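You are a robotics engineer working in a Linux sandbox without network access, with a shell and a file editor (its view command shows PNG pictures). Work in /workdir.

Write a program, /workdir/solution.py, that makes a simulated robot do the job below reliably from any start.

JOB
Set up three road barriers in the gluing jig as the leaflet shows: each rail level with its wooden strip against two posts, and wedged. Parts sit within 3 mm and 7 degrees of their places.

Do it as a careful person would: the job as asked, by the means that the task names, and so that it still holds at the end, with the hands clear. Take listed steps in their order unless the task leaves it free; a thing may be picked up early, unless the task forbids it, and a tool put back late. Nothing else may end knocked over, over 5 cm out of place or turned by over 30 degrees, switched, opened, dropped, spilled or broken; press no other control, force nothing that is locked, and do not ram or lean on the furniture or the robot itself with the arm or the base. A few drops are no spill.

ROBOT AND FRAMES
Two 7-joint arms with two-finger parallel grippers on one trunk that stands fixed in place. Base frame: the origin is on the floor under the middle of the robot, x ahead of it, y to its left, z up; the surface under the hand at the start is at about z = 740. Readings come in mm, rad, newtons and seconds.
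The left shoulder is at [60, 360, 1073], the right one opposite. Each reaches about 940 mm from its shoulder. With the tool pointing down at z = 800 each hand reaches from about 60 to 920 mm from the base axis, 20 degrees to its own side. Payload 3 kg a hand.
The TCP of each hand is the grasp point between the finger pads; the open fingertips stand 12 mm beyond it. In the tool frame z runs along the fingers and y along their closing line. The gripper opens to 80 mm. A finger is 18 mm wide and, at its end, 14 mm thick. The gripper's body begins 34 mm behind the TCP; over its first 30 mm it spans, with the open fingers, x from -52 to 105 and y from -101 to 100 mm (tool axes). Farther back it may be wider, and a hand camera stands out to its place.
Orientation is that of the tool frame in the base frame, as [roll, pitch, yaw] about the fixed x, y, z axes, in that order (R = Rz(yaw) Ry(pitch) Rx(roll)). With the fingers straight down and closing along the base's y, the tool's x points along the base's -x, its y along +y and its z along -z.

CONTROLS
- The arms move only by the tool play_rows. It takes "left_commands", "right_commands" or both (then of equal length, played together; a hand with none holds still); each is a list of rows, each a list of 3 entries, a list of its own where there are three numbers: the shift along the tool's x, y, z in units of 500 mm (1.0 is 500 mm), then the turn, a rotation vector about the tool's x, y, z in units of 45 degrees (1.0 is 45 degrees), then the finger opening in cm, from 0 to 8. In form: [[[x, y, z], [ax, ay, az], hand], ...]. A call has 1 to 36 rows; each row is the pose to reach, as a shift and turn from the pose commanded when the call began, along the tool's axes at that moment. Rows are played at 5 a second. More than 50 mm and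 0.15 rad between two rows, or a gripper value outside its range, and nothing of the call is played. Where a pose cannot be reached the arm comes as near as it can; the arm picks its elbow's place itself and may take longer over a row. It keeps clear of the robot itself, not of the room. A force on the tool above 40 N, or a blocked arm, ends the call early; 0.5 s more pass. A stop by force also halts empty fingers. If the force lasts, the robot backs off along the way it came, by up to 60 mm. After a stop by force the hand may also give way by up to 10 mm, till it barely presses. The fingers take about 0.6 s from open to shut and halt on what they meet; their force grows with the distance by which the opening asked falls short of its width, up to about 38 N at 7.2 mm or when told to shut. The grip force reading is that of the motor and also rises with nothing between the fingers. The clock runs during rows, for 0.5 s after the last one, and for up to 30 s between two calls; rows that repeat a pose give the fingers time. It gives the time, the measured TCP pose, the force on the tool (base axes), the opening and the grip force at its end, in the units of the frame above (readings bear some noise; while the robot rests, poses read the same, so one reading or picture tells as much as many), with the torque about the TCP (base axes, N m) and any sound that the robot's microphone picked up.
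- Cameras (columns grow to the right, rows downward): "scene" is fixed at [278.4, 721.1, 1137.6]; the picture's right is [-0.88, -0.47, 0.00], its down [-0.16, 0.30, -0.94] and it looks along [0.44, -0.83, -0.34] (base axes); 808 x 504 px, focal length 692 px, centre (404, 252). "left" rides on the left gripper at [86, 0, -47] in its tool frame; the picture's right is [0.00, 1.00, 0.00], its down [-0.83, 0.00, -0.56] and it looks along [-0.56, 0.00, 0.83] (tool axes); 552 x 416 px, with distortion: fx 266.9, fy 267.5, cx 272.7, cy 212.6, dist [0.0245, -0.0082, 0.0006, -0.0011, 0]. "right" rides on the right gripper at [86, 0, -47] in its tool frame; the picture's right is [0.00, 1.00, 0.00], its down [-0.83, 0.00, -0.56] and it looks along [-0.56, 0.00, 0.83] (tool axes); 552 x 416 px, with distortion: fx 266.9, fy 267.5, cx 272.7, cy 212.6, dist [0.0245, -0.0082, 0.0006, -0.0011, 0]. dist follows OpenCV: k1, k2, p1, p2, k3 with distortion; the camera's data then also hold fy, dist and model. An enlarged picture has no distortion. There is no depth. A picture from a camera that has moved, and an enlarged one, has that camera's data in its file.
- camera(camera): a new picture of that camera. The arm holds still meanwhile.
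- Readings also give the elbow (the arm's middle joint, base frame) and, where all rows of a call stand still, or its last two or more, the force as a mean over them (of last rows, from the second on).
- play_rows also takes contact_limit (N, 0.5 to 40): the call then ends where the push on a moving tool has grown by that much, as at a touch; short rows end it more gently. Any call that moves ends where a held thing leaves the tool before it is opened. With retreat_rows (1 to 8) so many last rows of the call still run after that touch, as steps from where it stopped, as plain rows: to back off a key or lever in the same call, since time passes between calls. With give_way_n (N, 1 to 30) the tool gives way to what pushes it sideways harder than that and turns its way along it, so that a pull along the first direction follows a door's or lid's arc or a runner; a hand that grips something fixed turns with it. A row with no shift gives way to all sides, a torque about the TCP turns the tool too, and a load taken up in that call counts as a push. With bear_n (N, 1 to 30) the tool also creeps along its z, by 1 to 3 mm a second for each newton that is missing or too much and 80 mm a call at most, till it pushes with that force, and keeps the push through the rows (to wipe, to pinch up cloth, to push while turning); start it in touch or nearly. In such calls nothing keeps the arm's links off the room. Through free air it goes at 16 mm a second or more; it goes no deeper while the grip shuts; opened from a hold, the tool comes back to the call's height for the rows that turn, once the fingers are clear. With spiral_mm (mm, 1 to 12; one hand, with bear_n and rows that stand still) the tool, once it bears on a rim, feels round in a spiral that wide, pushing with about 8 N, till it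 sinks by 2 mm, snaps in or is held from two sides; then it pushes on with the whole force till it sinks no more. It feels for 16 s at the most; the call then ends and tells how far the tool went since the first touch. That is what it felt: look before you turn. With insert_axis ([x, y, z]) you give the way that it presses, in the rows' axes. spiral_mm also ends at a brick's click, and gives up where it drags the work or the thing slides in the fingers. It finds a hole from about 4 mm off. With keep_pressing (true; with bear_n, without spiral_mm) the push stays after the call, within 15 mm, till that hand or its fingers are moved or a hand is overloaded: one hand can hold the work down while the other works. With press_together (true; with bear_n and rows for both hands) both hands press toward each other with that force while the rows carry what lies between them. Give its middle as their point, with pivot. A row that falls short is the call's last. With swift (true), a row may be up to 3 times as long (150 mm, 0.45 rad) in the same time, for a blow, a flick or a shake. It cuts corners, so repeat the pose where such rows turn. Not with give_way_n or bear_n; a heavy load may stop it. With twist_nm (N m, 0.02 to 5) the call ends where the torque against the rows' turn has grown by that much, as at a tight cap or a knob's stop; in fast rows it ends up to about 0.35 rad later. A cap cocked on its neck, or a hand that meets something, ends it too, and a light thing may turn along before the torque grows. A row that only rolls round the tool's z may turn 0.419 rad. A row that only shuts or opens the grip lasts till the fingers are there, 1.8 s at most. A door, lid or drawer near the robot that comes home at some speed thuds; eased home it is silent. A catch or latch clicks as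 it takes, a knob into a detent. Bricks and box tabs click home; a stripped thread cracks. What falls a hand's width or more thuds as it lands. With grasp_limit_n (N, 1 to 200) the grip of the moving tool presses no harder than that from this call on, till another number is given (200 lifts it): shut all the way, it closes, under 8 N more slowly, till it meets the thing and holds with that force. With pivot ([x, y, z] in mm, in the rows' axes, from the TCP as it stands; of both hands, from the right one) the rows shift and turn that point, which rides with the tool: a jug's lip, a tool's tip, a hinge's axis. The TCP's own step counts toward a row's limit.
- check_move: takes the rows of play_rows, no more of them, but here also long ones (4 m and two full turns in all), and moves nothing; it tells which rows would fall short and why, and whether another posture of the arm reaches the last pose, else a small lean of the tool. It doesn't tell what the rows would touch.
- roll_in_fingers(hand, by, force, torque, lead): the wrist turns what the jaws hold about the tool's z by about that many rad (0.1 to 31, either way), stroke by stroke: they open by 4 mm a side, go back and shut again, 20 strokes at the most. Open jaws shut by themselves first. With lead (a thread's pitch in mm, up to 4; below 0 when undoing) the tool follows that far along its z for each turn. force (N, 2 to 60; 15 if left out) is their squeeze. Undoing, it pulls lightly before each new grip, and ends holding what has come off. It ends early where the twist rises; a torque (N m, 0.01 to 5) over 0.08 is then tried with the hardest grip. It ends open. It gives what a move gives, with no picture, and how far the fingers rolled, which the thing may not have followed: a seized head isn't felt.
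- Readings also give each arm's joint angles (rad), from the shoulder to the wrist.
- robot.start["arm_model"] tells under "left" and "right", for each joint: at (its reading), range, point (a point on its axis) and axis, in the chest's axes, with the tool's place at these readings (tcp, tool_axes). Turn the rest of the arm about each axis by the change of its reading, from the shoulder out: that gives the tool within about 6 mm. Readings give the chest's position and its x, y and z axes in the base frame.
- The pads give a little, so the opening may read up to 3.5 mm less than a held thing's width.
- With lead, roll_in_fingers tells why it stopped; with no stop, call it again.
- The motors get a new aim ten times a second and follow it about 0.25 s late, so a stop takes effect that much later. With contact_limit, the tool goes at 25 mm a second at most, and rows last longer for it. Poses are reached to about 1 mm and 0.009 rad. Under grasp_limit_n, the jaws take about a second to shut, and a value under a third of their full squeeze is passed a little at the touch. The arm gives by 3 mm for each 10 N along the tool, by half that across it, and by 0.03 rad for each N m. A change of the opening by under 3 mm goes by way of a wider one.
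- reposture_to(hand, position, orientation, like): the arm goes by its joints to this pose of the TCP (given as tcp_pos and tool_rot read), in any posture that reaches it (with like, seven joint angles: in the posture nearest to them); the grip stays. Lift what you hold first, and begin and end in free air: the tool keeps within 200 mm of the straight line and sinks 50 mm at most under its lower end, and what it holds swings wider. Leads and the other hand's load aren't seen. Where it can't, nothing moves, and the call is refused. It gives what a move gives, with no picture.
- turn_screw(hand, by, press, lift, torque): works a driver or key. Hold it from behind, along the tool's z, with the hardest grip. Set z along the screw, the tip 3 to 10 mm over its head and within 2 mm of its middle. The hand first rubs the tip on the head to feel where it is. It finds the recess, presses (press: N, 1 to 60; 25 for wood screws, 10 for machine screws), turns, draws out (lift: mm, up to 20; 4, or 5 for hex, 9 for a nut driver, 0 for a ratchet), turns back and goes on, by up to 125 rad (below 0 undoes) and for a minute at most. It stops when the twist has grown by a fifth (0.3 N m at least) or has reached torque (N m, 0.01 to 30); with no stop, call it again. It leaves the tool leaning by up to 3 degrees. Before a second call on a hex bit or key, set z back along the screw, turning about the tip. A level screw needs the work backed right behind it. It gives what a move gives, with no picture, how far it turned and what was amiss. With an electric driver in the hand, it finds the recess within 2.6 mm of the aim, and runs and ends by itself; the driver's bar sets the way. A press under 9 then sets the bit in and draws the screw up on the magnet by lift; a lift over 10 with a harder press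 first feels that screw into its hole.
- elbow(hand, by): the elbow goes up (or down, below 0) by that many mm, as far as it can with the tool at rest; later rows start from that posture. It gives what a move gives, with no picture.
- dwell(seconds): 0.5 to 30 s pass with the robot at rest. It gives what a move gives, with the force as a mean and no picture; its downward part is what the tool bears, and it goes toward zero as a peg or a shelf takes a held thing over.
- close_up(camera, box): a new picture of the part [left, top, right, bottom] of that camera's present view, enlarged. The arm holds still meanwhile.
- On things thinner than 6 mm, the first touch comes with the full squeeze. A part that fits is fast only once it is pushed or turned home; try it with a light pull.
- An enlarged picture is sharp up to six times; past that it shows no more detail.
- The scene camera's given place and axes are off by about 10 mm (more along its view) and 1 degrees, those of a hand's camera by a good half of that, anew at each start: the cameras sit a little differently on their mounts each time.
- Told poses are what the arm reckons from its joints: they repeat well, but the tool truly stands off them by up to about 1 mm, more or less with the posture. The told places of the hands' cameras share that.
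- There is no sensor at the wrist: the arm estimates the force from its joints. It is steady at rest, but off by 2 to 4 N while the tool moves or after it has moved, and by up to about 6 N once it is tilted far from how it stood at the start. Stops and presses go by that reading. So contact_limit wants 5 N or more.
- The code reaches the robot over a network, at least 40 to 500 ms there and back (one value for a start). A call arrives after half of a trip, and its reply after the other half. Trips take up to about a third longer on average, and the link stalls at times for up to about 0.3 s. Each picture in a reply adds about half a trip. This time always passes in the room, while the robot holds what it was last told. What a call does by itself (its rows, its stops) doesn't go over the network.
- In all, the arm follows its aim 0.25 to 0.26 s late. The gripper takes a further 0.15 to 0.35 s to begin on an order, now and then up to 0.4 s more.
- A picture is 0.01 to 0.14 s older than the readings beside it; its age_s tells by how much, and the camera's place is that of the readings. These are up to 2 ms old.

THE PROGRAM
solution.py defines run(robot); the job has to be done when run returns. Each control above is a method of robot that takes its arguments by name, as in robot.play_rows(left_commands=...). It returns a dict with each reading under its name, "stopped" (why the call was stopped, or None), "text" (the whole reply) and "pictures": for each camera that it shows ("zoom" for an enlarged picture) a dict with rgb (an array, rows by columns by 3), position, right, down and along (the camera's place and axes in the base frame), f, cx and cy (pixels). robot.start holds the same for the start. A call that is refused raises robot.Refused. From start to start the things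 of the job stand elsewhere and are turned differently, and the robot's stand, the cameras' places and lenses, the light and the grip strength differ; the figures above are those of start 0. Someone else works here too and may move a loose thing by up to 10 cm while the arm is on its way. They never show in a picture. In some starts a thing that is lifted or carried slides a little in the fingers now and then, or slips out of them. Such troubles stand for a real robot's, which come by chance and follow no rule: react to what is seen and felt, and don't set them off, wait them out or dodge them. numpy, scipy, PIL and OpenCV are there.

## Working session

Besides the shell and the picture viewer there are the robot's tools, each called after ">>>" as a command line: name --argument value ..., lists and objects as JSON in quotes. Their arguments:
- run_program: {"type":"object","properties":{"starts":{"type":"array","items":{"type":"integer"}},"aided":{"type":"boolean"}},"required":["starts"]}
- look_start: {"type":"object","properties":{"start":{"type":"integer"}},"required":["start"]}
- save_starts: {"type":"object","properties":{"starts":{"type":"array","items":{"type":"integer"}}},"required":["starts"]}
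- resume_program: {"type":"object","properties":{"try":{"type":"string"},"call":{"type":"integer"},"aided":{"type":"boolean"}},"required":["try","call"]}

Start 0 reads:
t: 0.0
left_tcp_pos: [604.3, 278.0, 1058.9]
left_tool_rot: [3.141, 0.002, -3.141]
left_force: [0.0, 0.0, 0.0]
left_moment: [0.0, 0.0, 0.0]
left_grip_width: 80.0
left_grasp_force: 0.0
left_joint angles: [0.115, 0.019, 0.035, 2.077, -0.002, 1.044, 0.152]
left_elbow: [148.0, 347.2, 1387.0]
right_tcp_pos: [467.1, -267.8, 1038.1]
right_tool_rot: [3.141, 0.0, -3.141]
right_force: [0.0, 0.0, 0.0]
right_moment: [0.0, 0.0, 0.0]
right_grip_width: 80.0
right_grasp_force: 0.1
right_joint angles: [0.112, -0.358, 0.108, 2.538, 0.045, 0.96, 0.187]
right_elbow: [26.0, -355.0, 1398.1]
chest position: [-0.1, -0.1, 1072.9]
chest axes: [[1.0, 0.0, 0.0], [0.0, 1.0, 0.0], [0.0, 0.0, 1.0]]
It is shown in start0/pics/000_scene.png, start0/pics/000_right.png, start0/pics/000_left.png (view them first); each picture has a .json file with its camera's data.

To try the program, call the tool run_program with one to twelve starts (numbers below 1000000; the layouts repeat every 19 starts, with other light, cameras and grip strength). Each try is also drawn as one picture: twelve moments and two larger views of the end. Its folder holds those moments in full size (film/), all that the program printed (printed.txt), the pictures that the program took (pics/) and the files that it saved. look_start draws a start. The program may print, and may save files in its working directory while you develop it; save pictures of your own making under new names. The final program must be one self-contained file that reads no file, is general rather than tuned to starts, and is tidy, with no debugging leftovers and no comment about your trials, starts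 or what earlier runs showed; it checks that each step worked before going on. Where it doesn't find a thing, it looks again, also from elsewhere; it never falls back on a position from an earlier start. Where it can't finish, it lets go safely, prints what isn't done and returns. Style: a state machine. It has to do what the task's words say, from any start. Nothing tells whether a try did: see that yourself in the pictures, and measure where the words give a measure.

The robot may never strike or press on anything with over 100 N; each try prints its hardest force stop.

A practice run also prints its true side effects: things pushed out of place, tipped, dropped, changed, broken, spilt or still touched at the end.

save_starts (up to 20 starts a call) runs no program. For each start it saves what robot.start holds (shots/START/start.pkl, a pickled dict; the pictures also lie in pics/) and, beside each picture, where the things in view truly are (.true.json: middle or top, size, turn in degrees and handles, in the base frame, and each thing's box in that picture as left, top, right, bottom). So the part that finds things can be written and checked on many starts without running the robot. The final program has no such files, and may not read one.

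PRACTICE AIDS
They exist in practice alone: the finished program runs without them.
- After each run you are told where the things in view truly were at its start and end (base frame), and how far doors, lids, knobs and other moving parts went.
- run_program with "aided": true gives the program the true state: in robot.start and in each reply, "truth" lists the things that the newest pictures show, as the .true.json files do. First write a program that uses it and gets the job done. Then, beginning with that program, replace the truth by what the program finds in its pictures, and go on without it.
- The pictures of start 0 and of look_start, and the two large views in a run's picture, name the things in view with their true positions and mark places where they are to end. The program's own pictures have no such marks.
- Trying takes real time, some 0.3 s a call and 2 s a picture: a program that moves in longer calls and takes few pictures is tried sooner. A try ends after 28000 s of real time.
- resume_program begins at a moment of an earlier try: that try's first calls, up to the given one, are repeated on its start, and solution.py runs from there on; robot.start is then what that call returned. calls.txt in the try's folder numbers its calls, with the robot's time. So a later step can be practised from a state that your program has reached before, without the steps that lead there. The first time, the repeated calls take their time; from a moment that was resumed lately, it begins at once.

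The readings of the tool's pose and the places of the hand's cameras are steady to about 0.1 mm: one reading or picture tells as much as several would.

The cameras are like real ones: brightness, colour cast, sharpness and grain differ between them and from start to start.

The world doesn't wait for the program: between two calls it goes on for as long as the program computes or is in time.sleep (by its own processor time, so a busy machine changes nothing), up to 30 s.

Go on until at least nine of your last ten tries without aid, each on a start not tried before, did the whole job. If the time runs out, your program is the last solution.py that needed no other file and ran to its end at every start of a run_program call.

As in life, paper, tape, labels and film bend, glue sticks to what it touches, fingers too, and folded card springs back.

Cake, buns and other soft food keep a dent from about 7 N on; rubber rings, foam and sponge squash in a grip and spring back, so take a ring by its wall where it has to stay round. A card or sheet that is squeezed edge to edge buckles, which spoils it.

```bash
cd /workdir; ls -laR . | head -50; cat start0/pics/*.json; nproc; free -g; python3 -V
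```

```text
.:
total 16
drwxr-xr-x  4 agent agent 4096 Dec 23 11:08 .
drwxr-xr-x 22 root  root  4096 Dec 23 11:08 ..
drwxr-xr-x  2 agent agent 4096 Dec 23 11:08 pics
drwxr-xr-x  3 agent agent 4096 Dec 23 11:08 start0

./pics:
total 8
drwxr-xr-x 2 agent agent 4096 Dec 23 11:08 .
drwxr-xr-x 4 agent agent 4096 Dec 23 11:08 ..

./start0:
total 12
drwxr-xr-x 3 agent agent 4096 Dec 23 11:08 .
drwxr-xr-x 4 agent agent 4096 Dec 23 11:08 ..
drwxr-xr-x 2 agent agent 4096 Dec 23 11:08 pics

./start0/pics:
total 1256
drwxr-xr-x 2 agent agent   4096 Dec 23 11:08 .
drwxr-xr-x 3 agent agent   4096 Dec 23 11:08 ..
-rw-r--r-- 1 agent agent    270 Jan  1  1970 000_left.json
-rw-r--r-- 1 agent agent 318038 Jan  1  1970 000_left.png
-rw-r--r-- 1 agent agent    274 Jan  1  1970 000_right.json
-rw-r--r-- 1 agent agent 314186 Jan  1  1970 000_right.png
-rw-r--r-- 1 agent agent    195 Jan  1  1970 000_scene.json
-rw-r--r-- 1 agent agent 629775 Jan  1  1970 000_scene.png
{"position": [518.4, 278.2, 1106.5], "right": [-0.0002, 1.0, 0.0004], "down": [0.8268, -0.0, 0.5624], "along": [0.5624, 0.0004, -0.8268], "f": 266.9, "cx": 272.7, "cy": 212.6, "fy": 267.5, "dist": [0.0245, -0.0082, 0.0006, -0.0011, 0], "model": "radial", "age_s": 0.045}{"position": [381.0, -268.1, 1086.1], "right": [0.001, 1.0, -0.0007], "down": [0.8269, -0.0005, 0.5624], "along": [0.5624, -0.0013, -0.8269], "f": 266.9, "cx": 272.7, "cy": 212.6, "fy": 267.5, "dist": [0.0245, -0.0082, 0.0006, -0.0011, 0], "model": "radial", "age_s": 0.024}{"position": [278.4, 721.1, 1137.6], "right": [-0.8843, -0.467, 0.0], "down": [-0.159, 0.3011, -0.9402], "along": [0.4391, -0.8314, -0.3406], "f": 692.4, "cx": 404.0, "cy": 252.0, "age_s": 0.023}2
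               total        used        free      shared  buff/cache   available
Mem:               3           0           3           0           0           3
Swap:              0           0           0
Python 3.13.15
```

View /workdir/start0/pics/000_scene.png

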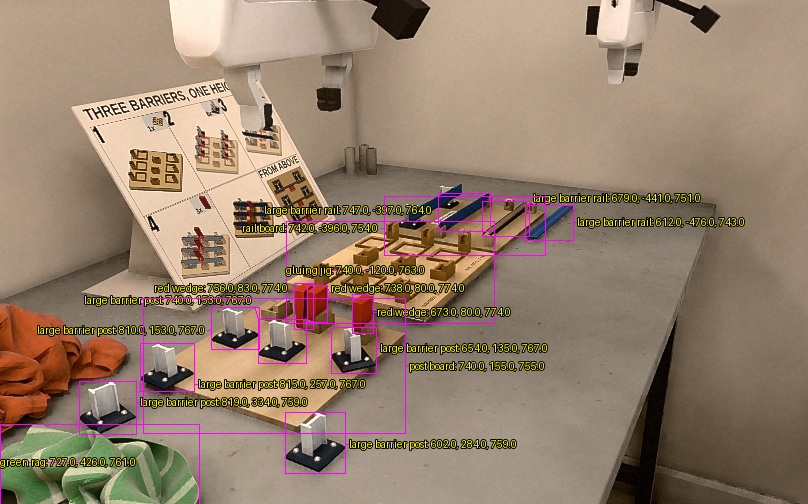

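View /workdir/start0/pics/000_right.png

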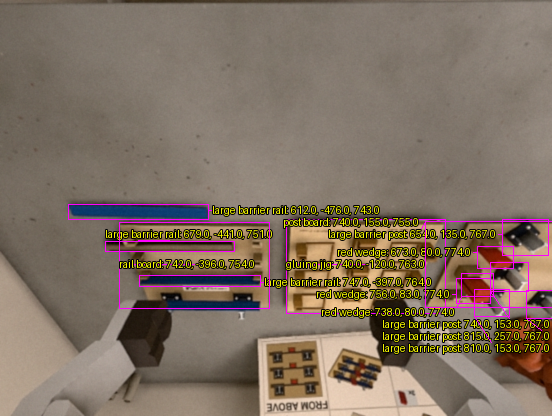

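View /workdir/start0/pics/000_left.png

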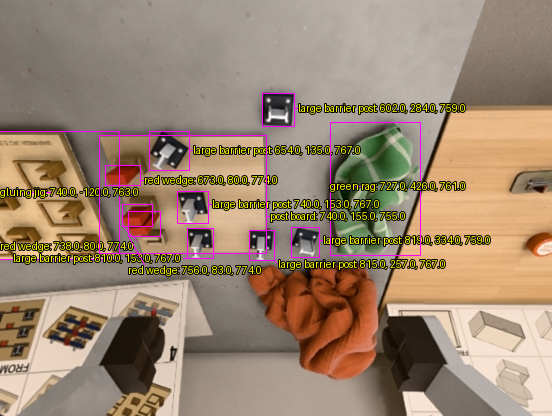

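```bash
cd /workdir; cat > solution.py <<'EOF'
import numpy as np, pickle
from PIL import Image
def run(robot):
    s=robot.start
    for k,v in s.items():
        if k!='pictures': print(k, v)
    for k,v in s['pictures'].items():
        print(k,{a:b for a,b in v.items() if a!='rgb'})
    boxes=[[60,70,340,320],[80,100,200,210],[170,90,290,200],[130,190,250,300],[220,140,340,250],[280,200,500,330],[380,170,580,270],[130,270,410,440]]
    for b in boxes:
        r=robot.close_up(camera='scene',box=b)
        print(r['text'])
        print({a:(b if a!='rgb' else b.shape) for a,b in r['pictures']['zoom'].items()})
EOF
```

```text
(no output)
```

>>> run_program --starts '[0]' --aided true

```text
start 0: the program ran to its end; ended at 5 s after 8 calls; force stops 0; side effects: none; picture: runs/001_start0/film.png
truly, at the start (base frame, mm): gluing jig middle [740.0, -120.0, 763.0], turned -90.0 degrees; large barrier post middle [602.0, 284.0, 759.0], turned -3.0 degrees; large barrier post middle [654.0, 135.0, 767.0], turned 52.0 degrees; large barrier rail middle [612.0, -476.0, 743.0], turned 88.0 degrees; red wedge middle [673.0, 80.0, 774.0], turned -90.0 degrees; large barrier post middle [819.0, 334.0, 759.0], turned 165.0 degrees; large barrier post middle [740.0, 153.0, 767.0], turned -88.0 degrees; large barrier rail middle [679.0, -441.0, 751.0], turned 89.0 degrees; red wedge middle [738.0, 80.0, 774.0], turned -89.0 degrees; large barrier post middle [815.0, 257.0, 767.0], turned 85.0 degrees; large barrier post middle [810.0, 153.0, 767.0], turned -94.0 degrees; large barrier rail middle [747.0, -397.0, 764.0], turned -91.0 degrees; red wedge middle [756.0, 83.0, 774.0], turned -82.0 degrees; green rag middle [727.0, 426.0, 761.0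], its own corners [[732.0, 486.0, 742.0], [645.0, 451.0, 742.0], [802.0, 447.0, 764.0], [829.0, 438.0, 741.0]], 24% lying open; post board middle [740.0, 155.0, 755.0], turned -90.0 degrees; rail board middle [742.0, -396.0, 754.0], turned -91.0 degrees
truly, at the end (base frame, mm): gluing jig middle [740.0, -120.0, 763.0], turned -90.0 degrees; large barrier post middle [602.0, 284.0, 759.0], turned -3.0 degrees; large barrier post middle [654.0, 135.0, 767.0], turned 52.0 degrees; large barrier rail middle [612.0, -476.0, 743.0], turned 88.0 degrees; red wedge middle [673.0, 80.0, 774.0], turned -90.0 degrees; large barrier post middle [819.0, 334.0, 759.0], turned 165.0 degrees; large barrier post middle [740.0, 153.0, 767.0], turned -88.0 degrees; large barrier rail middle [679.0, -441.0, 751.0], turned 89.0 degrees; red wedge middle [738.0, 80.0, 774.0], turned -89.0 degrees; large barrier post middle [815.0, 257.0, 767.0], turned 85.0 degrees; large barrier post middle [810.0, 153.0, 767.0], turned -94.0 degrees; large barrier rail middle [747.0, -397.0, 764.0], turned -91.0 degrees; red wedge middle [756.0, 83.0, 774.0], turned -82.0 degrees; green rag middle [727.0, 426.0, 761.0], its own corners [[732.0, 486.0, 742.0], [645.0, 451.0, 742.0], [802.0, 447.0, 764.0], [829.0, 438.0, 741.0]], 24% lying open; post board middle [740.0, 155.0, 755.0], turned -90.0 degrees; rail board middle [742.0, -396.0, 754.0], turned -91.0 degrees
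, -0.0082,  0.0006, -0.0011,  0.    ]), 'model': 'radial', 'age_s': 0.045}
2.02 times; it has an f, cx and cy of its own
{'position': array([ 278.4,  721.1, 1137.6]), 'right': array([-0.8843, -0.467 ,  0.    ]), 'down': array([-0.159 ,  0.3011, -0.9402]), 'along': array([ 0.4391, -0.8314, -0.3406]), 'f': 1395.8, 'cx': 814.5, 'cy': 366.9, 'age_s': 0.036, 'rgb': (504, 808, 3)}
4.58 times; it has an f, cx and cy of its own
{'position': array([ 278.4,  721.1, 1137.6]), 'right': array([-0.8843, -0.467 ,  0.    ]), 'down': array([-0.159 ,  0.3011, -0.9402]), 'along': array([ 0.4391, -0.8314, -0.3406]), 'f': 3172.3, 'cx': 1613.6, 'cy': 696.4, 'age_s': 0.027, 'rgb': (504, 808, 3)}
4.58 times; it has an f, cx and cy of its own
{'position': array([ 278.4,  721.1, 1137.6]), 'right': array([-0.8843, -0.467 ,  0.    ]), 'down': array([-0.159 ,  0.3011, -0.9402]), 'along': array([ 0.4391, -0.8314, -0.3406]), 'f': 3172.3, 'cx': 1201.2, 'cy': 742.3, 'age_s': 0.028, 'rgb': (504, 808, 3)}
4.58 times; it has an f, cx and cy of its own
{'position': array([ 278.4,  721.1, 1137.6]), 'right': array([-0.8843, -0.467 ,  0.    ]), 'down': array([-0.159 ,  0.3011, -0.9402]), 'along': array([ 0.4391, -0.8314, -0.3406]), 'f': 3172.3, 'cx': 1384.5, 'cy': 284.1, 'age_s': 0.049, 'rgb': (504, 808, 3)}
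4.58 times; it has an f, cx and cy of its own
{'position': array([ 278.4,  721.1, 1137.6]), 'right': array([-0.8843, -0.467 ,  0.    ]), 'down': array([-0.159 ,  0.3011, -0.9402]), 'along': array([ 0.4391, -0.8314, -0.3406]), 'f': 3172.3, 'cx': 972.1, 'cy': 513.2, 'age_s': 0.024, 'rgb': (504, 808, 3)}
3.67 times; it has an f, cx and cy of its own
{'position': array([ 278.4,  721.1, 1137.6]), 'right': array([-0.8843, -0.467 ,  0.    ]), 'down': array([-0.159 ,  0.3011, -0.9402]), 'along': array([ 0.4391, -0.8314, -0.3406]), 'f': 2542.9, 'cx': 455.4, 'cy': 204.3, 'age_s': 0.028, 'rgb': (504, 808, 3)}
4.04 times; it has an f, cx and cy of its own
{'position': array([ 278.4,  721.1, 1137.6]), 'right': array([-0.8843, -0.467 ,  0.    ]), 'down': array([-0.159 ,  0.3011, -0.9402]), 'along': array([ 0.4391, -0.8314, -0.3406]), 'f': 2797.2, 'cx': 97.0, 'cy': 381.3, 'age_s': 0.033, 'rgb': (504, 808, 3)}
2.89 times; it has an f, cx and cy of its own
{'position': array([ 278.4,  721.1, 1137.6]), 'right': array([-0.8843, -0.467 ,  0.    ]), 'down': array([-0.159 ,  0.3011, -0.9402]), 'along': array([ 0.4391, -0.8314, -0.3406]), 'f': 1998.0, 'cx': 790.7, 'cy': -45.2, 'age_s': 0.04, 'rgb': (504, 808, 3)}
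```

>>> save_starts --starts '[0,1,2,3,4,5,6,7,8]'

```text
shots/0: start.pkl, pics/000_scene.true.json, pics/000_right.true.json, pics/000_left.true.json
shots/1: start.pkl, pics/000_scene.true.json, pics/000_right.true.json, pics/000_left.true.json
shots/2: start.pkl, pics/000_scene.true.json, pics/000_right.true.json, pics/000_left.true.json
shots/3: start.pkl, pics/000_scene.true.json, pics/000_right.true.json, pics/000_left.true.json
shots/4: start.pkl, pics/000_scene.true.json, pics/000_right.true.json, pics/000_left.true.json
shots/5: start.pkl, pics/000_scene.true.json, pics/000_right.true.json, pics/000_left.true.json
shots/6: start.pkl, pics/000_scene.true.json, pics/000_right.true.json, pics/000_left.true.json
shots/7: start.pkl, pics/000_scene.true.json, pics/000_right.true.json, pics/000_left.true.json
shots/8: start.pkl, pics/000_scene.true.json, pics/000_right.true.json, pics/000_left.true.json
```

```bash
cd /workdir; ls -R runs/001_start0; cat runs/001_start0/printed.txt | cut -c1-6000 | head -60; cat runs/001_start0/calls.txt; cat shots/0/pics/000_scene.true.json
```

```text
runs/001_start0:
calls.txt
film
film.png
pics
printed.txt
solution.py

runs/001_start0/film:
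00_0s.png
01_0s.png
02_0s.png
03_0s.png
04_0s.png
05_0s.png
06_5s.png
07_5s.png
08_5s.png
09_5s.png
10_5s.png
11_5s.png

runs/001_start0/pics:
000_left.json
000_left.png
000_right.json
000_right.png
000_scene.json
000_scene.png
001_zoom.json
001_zoom.png
002_zoom.json
002_zoom.png
003_zoom.json
003_zoom.png
004_zoom.json
004_zoom.png
005_zoom.json
005_zoom.png
006_zoom.json
006_zoom.png
007_zoom.json
007_zoom.png
008_zoom.json
008_zoom.png
stopped None
text t: 0.0
left_tcp_pos: [604.3, 278.0, 1058.9]
left_tool_rot: [3.141, 0.002, -3.141]
left_force: [0.0, 0.0, 0.0]
left_moment: [0.0, 0.0, 0.0]
left_grip_width: 80.0
left_grasp_force: 0.0
left_joint angles: [0.115, 0.019, 0.035, 2.077, -0.002, 1.044, 0.152]
left_elbow: [148.0, 347.2, 1387.0]
right_tcp_pos: [467.1, -267.8, 1038.1]
right_tool_rot: [3.141, 0.0, -3.141]
right_force: [0.0, 0.0, 0.0]
right_moment: [0.0, 0.0, 0.0]
right_grip_width: 80.0
right_grasp_force: 0.1
right_joint angles: [0.112, -0.358, 0.108, 2.538, 0.045, 0.96, 0.187]
right_elbow: [26.0, -355.0, 1398.1]
chest position: [-0.1, -0.1, 1072.9]
chest axes: [[1.0, 0.0, 0.0], [0.0, 1.0, 0.0], [0.0, 0.0, 1.0]]
t 0.0
left_tcp_pos [604.3, 278.0, 1058.9]
left_tool_rot [3.141, 0.002, -3.141]
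left_force [0.0, 0.0, 0.0]
left_moment [0.0, 0.0, 0.0]
left_grip_width 80.0
left_grasp_force 0.0
left_joint angles [0.115, 0.019, 0.035, 2.077, -0.002, 1.044, 0.152]
left_elbow [148.0, 347.2, 1387.0]
right_tcp_pos [467.1, -267.8, 1038.1]
right_tool_rot [3.141, 0.0, -3.141]
right_force [0.0, 0.0, 0.0]
right_moment [0.0, 0.0, 0.0]
right_grip_width 80.0
right_grasp_force 0.1
right_joint angles [0.112, -0.358, 0.108, 2.538, 0.045, 0.96, 0.187]
right_elbow [26.0, -355.0, 1398.1]
chest position [-0.1, -0.1, 1072.9]
chest axes [[1.0, 0.0, 0.0], [0.0, 1.0, 0.0], [0.0, 0.0, 1.0]]
truth [{'name': 'gluing jig', 'centre': [740.0, -120.0, 763.0], 'size': [240.0, 220.0, 47.0], 'yaw': -90.0, 'tilt': 0, 'foot_top_z': [740.0, 787.0]}, {'name': 'large barrier post', 'centre': [602.0, 284.0, 759.0], 'size': [39.0, 39.0, 37.0], 'yaw': -3.0, 'tilt': 0, 'foot_top_z': [740.0, 777.0]}, {'name': 'large barrier post', 'centre': [654.0, 135.0, 767.0], 'size': [39.0, 39.0, 37.0], 'yaw': 52.0, 'tilt': 0, 'foot_top_z': [748.0, 785.0]}, {'name': 'large barrier rail', 'centre': [612.0, -476.0, 743.0], 'size': [210.0, 7.0, 21.0], 'yaw': 88.0, 'tilt': 90, 'foot_top_z': [740.0, 747.0]}, {'name': 'red wedge', 'centre': [673.0, 80.0, 774.0], 'size': [24.0, 14.0, 52.0], 'yaw': -90.0, 'tilt': 0, 'foot_top_z': [748.0, 800.0]}, {'name': 'large barrier post', 'centre': [819.0, 334.0, 759.0], 'size': [39.0, 39.0, 37.0], 'yaw': 165.0, 'tilt': 0, 'foot_top_z': [740.0, 777.0]}, {'name': 'large barrier post', 'centre': [740.0, 153.0, 767.0], 'size': [39.0, 39.0, 37.0], 'yaw': -88.0, 'tilt': 0, 'foot_top_z': [748.0, 785.0]}, {'name': 'large barrier rail', 'centre': [679.0, -441.0, 751.0], 'size': [210.0, 7.0, 21.0], 'yaw': 89.0, 'tilt': 90, 'foot_top_z': [748.0, 755.0]}, {'name': 'red wedge', 'centre': [738.0, 80.0, 774.0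], 'size': [24.0, 14.0, 52.0], 'yaw': -89.0, 'tilt': 0, 'foot_top_z': [748.0, 800.0]}, {'name': 'large barrier post', 'centre': [815.0, 257.0, 767.0], 'size': [39.0, 39.0, 37.0], 'yaw': 85.0, 'tilt': 0, 'foot_top_z': [748.0, 785.0]}, {'name': 'large barrier post', 'centre': [810.0, 153.0, 767.0], 'size': [39.0, 39.0, 37.0], 'yaw': -94.0, 'tilt': 0, 'foot_top_z': [748.0, 785.0]}, {'name': 'large barrier rail', 'centre': [747.0, -397.0, 764.0], 'size': [210.0, 7.0, 21.0], 'yaw': -91.0, 'tilt': 0, 'foot_top_z': [754.0, 775.0]}, {'name': 'red wedge', 'centre': [756.0, 83.0, 774.0], 'size': [24.0, 14.0, 52.0], 'yaw': -82.0, 'tilt': 0, 'foot_top_z': [748.0, 800.0]}, {'name': 'green rag', 'centre': [727.0, 426.0, 761.0], 'corners': [[618.0, 437.0, 762.0], [644.0, 387.0, 759.0], [834.0, 388.0, 757.0], [842.0, 469.0, 752.0]], 'top_z': 811.0, 'own_corners': [[732.0, 486.0, 742.0], [645.0, 451.0, 742.0], [802.0, 447.0, 764.0], [829.0, 438.0, 741.0]], 'lies_open': 0.24}, {'name': 'post board', 'centre': [740.0, 155.0, 755.0], 'size': [220.0, 210.0, 30.0], 'yaw': -90.0, 'tilt': 0, 'foot_top_z': [740.0, 770.0]}, {'name': 'rail board', 'centre': [742.0, -396.0, 754.0], 'size': [240.0, 210.0, 28.0], 'yaw': -91.0, 'tilt': 0, 'foot_top_z': [740.0, 767.0]}]
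arm_model {'left': {'at': [0.11537, 0.01955, 0.03438, 2.07694, -0.00175, 1.04423, 0.15132], 'range': [[-2.86234, 2.86234], [-1.72788, 1.72788], [-2.86234, 2.86234], [0.10472, 3.03687], [-2.86234, 2.86234], [-0.57596, 3.12414], [-3.64774, 2.07694]], 'point': [[60.0, 360.0, 0.0], [60.0, 360.0, 0.0], [66.1, 359.3, 315.9], [147.7, 347.0, 314.3], [517.1, 291.2, 193.0], [517.1, 291.2, 193.0], [604.2, 278.1, 86.0]], 'axis': [[0.0, 0.0, -1.0], [0.1151, 0.9933, 0.0], [-0.0194, 0.0023, -0.9998], [0.1492, 0.9888, -0.0007], [-0.8552, 0.1293, 0.5019], [0.1501, 0.9887, 0.0009], [-0.0009, -0.0008, 1.0]], 'slides': [False, False, False, False, False, False, False], 'tcp': [604.2, 278.1, -14.0], 'tool_axes': [[-1.0, -0.0006, -0.0009], [-0.0006, 1.0, 0.0008], [0.0009, 0.0008, -1.0]]}, 'right': {'at': [0.11118, -0.35727, 0.10873, 2.53684, 0.04608, 0.95993, 0.18692], 'range': [[-2.86234, 2.86234], [-1.72788, 1.72788], [-2.86234, 2.86234], [0.10472, 3.03687], [-2.86234, 2.86234], [-0.57596, 3.12414], [-3.64774, 2.07694]], 'point': [[60.0, -360.0, 0.0], [60.0, -360.0, 0.0], [-49.8, -372.3, 296.0], [25.5, -354.8, 324.7], [380.5, -284.0, 172.2], [380.5, -284.0, 172.2], [467.0, -267.7, 65.2]], 'axis': [[0.0, 0.0, 1.0], [-0.1109, 0.9938, 0.0], [-0.3476, -0.0388, 0.9369], [-0.2112, 0.9767, -0.0379], [0.8053, 0.1519, -0.5731], [-0.1855, 0.9827, -0.0002], [0.0005, -0.0001, -1.0]], 'slides': [False, False, False, False, False, False, False], 'tcp': [467.1, -267.7, -34.8], 'tool_axes': [[-1.0, 0.0004, -0.0005], [0.0004, 1.0, -0.0001], [0.0005, -0.0001, -1.0]]}}
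scene {'position': array([ 278.4,  721.1, 1137.6]), 'right': array([-0.8843, -0.467 ,  0.    ]), 'down': array([-0.159 ,  0.3011, -0.9402]), 'along': array([ 0.4391, -0.8314, -0.3406]), 'f': 692.4, 'cx': 404.0, 'cy': 252.0, 'age_s': 0.023}
right {'position': array([ 381. , -268.1, 1086.1]), 'right': array([ 1.e-03,  1.e+00, -7.e-04]), 'down': array([ 8.269e-01, -5.000e-04,  5.624e-01]), 'along': array([ 0.5624, -0.0013, -0.8269]), 'f': 266.9, 'cx': 272.7, 'cy': 212.6, 'fy': 267.5, 'dist': array([ 0.0245, -0.0082,  0.0006, -0.0011,  0.    ]), 'model': 'radial', 'age_s': 0.024}
left {'position': array([ 518.4,  278.2, 1106.5]), 'right': array([-2.e-04,  1.e+00,  4.e-04]), 'down': array([ 0.8268, -0.    ,  0.5624]), 'along': array([ 5.624e-01,  4.000e-04, -8.268e-01]), 'f': 266.9, 'cx': 272.7, 'cy': 212.6, 'fy': 267.5, 'dist': array([ 0.0245, -0.0082,  0.0006, -0.0011,  0.    ]), 'model': 'radial', 'age_s': 0.045}
2.02 times; it has an f, cx and cy of its own
{'position': array([ 278.4,  721.1, 1137.6]), 'right': array([-0.8843, -0.467 ,  0.    ]), 'down': array([-0.159 ,  0.3011, -0.9402]), 'along': array([ 0.4391, -0.8314, -0.3406]), 'f': 1395.8, 'cx': 814.5, 'cy': 366.9, 'age_s': 0.036, 'rgb': (504, 808, 3)}
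4.58 times; it has an f, cx and cy of its own
{'position': array([ 278.4,  721.1, 1137.6]), 'right': array([-0.8843, -0.467 ,  0.    ]), 'down': array([-0.159 ,  0.3011, -0.9402]), 'along': array([ 0.4391, -0.8314, -0.3406]), 'f': 3172.3, 'cx': 1613.6, 'cy': 696.4, 'age_s': 0.027, 'rgb': (504, 808, 3)}
4.58 times; it has an f, cx and cy of its own
{'position': array([ 278.4,  721.1, 1137.6]), 'right': array([-0.8843, -0.467 ,  0.    ]), 'down': array([-0.159 ,  0.3011, -0.9402]), 'along': array([ 0.4391, -0.8314, -0.3406]), 'f': 3172.3, 'cx': 1201.2, 'cy': 742.3, 'age_s': 0.028, 'rgb': (504, 808, 3)}
4.58 times; it has an f, cx and cy of its own
{'position': array([ 278.4,  721.1, 1137.6]), 'right': array([-0.8843, -0.467 ,  0.    ]), 'down': array([-0.159 ,  0.3011, -0.9402]), 'along': array([ 0.4391, -0.8314, -0.3406]), 'f': 3172.3, 'cx': 1384.5, 'cy': 284.1, 'age_s': 0.049, 'rgb': (504, 808, 3)}
4.58 times; it has an f, cx and cy of its own
{'position': array([ 278.4,  721.1, 1137.6]), 'right': array([-0.8843, -0.467 ,  0.    ]), 'down': array([-0.159 ,  0.3011, -0.9402]), 'along': array([ 0.4391, -0.8314, -0.3406]), 'f': 3172.3, 'cx': 972.1, 'cy': 513.2, 'age_s': 0.024, 'rgb': (504, 808, 3)}
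3.67 times; it has an f, cx and cy of its own
{'position': array([ 278.4,  721.1, 1137.6]), 'right': array([-0.8843, -0.467 ,  0.    ]), 'down': array([-0.159 ,  0.3011, -0.9402]), 'along': array([ 0.4391, -0.8314, -0.3406]), 'f': 2542.9, 'cx': 455.4, 'cy': 204.3, 'age_s': 0.028, 'rgb': (504, 808, 3)}
4.04 times; it has an f, cx and cy of its own
{'position': array([ 278.4,  721.1, 1137.6]), 'right': array([-0.8843, -0.467 ,  0.    ]), 'down': array([-0.159 ,  0.3011, -0.9402]), 'along': array([ 0.4391, -0.8314, -0.3406]), 'f': 2797.2, 'cx': 97.0, 'cy': 381.3, 'age_s': 0.033, 'rgb': (504, 808, 3)}
2.89 times; it has an f, cx and cy of its own
{'position': array([ 278.4,  721.1, 1137.6]), 'right': array([-0.8843, -0.467 ,  0.    ]), 'down': array([-0.159 ,  0.3011, -0.9402]), 'along': array([ 0.4391, -0.8314, -0.3406]), 'f': 1998.0, 'cx': 790.7, 'cy': -45.2, 'age_s': 0.04, 'rgb': (504, 808, 3)}
1 0.3 s close_up
2 0.8 s close_up
3 1.4 s close_up
4 2.0 s close_up
5 2.5 s close_up
6 3.0 s close_up
7 3.6 s close_up
8 4.2 s close_up
{"time_s": 0.0, "things": [{"name": "gluing jig", "centre": [740.0, -120.0, 763.0], "size": [240.0, 220.0, 47.0], "yaw": -90.0, "tilt": 0, "foot_top_z": [740.0, 787.0], "box": [286, 221, 494, 323]}, {"name": "large barrier post", "centre": [602.0, 284.0, 759.0], "size": [39.0, 39.0, 37.0], "yaw": -3.0, "tilt": 0, "foot_top_z": [740.0, 777.0], "box": [285, 412, 345, 473]}, {"name": "large barrier post", "centre": [654.0, 135.0, 767.0], "size": [39.0, 39.0, 37.0], "yaw": 52.0, "tilt": 0, "foot_top_z": [748.0, 785.0], "box": [331, 327, 376, 373]}, {"name": "large barrier rail", "centre": [612.0, -476.0, 743.0], "size": [210.0, 7.0, 21.0], "yaw": 88.0, "tilt": 90, "foot_top_z": [740.0, 747.0], "box": [525, 205, 573, 240]}, {"name": "red wedge", "centre":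 [673.0, 80.0, 774.0], "size": [24.0, 14.0, 52.0], "yaw": -90.0, "tilt": 0, "foot_top_z": [748.0, 800.0], "box": [352, 294, 373, 333]}, {"name": "large barrier post", "centre": [819.0, 334.0, 759.0], "size": [39.0, 39.0, 37.0], "yaw": 165.0, "tilt": 0, "foot_top_z": [740.0, 777.0], "box": [79, 381, 136, 434]}, {"name": "large barrier post", "centre": [740.0, 153.0, 767.0], "size": [39.0, 39.0, 37.0], "yaw": -88.0, "tilt": 0, "foot_top_z": [748.0, 785.0], "box": [258, 319, 306, 363]}, {"name": "large barrier rail", "centre": [679.0, -441.0, 751.0], "size": [210.0, 7.0, 21.0], "yaw": 89.0, "tilt": 90, "foot_top_z": [748.0, 755.0], "box": [482, 201, 529, 236]}, {"name": "red wedge", "centre": [738.0, 80.0, 774.0], "size": [24.0, 14.0, 52.0], "yaw": -89.0, "tilt": 0, "foot_top_z": [748.0, 800.0], "box": [307, 285, 327, 322]}, {"name": "large barrier post", "centre": [815.0, 257.0, 767.0], "size": [39.0, 39.0, 37.0], "yaw": 85.0, "tilt": 0, "foot_top_z": [748.0, 785.0], "box": [140, 343, 194, 391]}, {"name": "large barrier post", "centre": [810.0, 153.0, 767.0], "size": [39.0, 39.0, 37.0], "yaw": -94.0, "tilt": 0, "foot_top_z": [748.0, 785.0], "box": [211, 307, 259, 349]}, {"name": "large barrier rail", "centre": [747.0, -397.0, 764.0], "size": [210.0, 7.0, 21.0], "yaw": -91.0, "tilt": 0, "foot_top_z": [754.0, 775.0], "box": [438, 193, 490, 231]}, {"name": "red wedge", "centre": [756.0, 83.0, 774.0], "size": [24.0, 14.0, 52.0], "yaw": -82.0, "tilt": 0, "foot_top_z": [748.0, 800.0], "box": [294, 283, 313, 329]}, {"name": "green rag", "centre": [727.0, 426.0, 761.0], "corners": [[618.0, 437.0, 762.0], [644.0, 387.0, 759.0], [834.0, 388.0, 757.0], [842.0, 469.0, 752.0]], "top_z": 811.0, "own_corners": [[732.0, 486.0, 742.0], [645.0, 451.0, 742.0], [802.0, 447.0, 764.0], [829.0,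 438.0, 741.0]], "lies_open": 0.24, "box": [0, 424, 199, 504]}, {"name": "post board", "centre": [740.0, 155.0, 755.0], "size": [220.0, 210.0, 30.0], "yaw": -90.0, "tilt": 0, "foot_top_z": [740.0, 770.0], "box": [143, 298, 405, 433]}, {"name": "rail board", "centre": [742.0, -396.0, 754.0], "size": [240.0, 210.0, 28.0], "yaw": -91.0, "tilt": 0, "foot_top_z": [740.0, 767.0], "box": [384, 196, 545, 255]}]}
```

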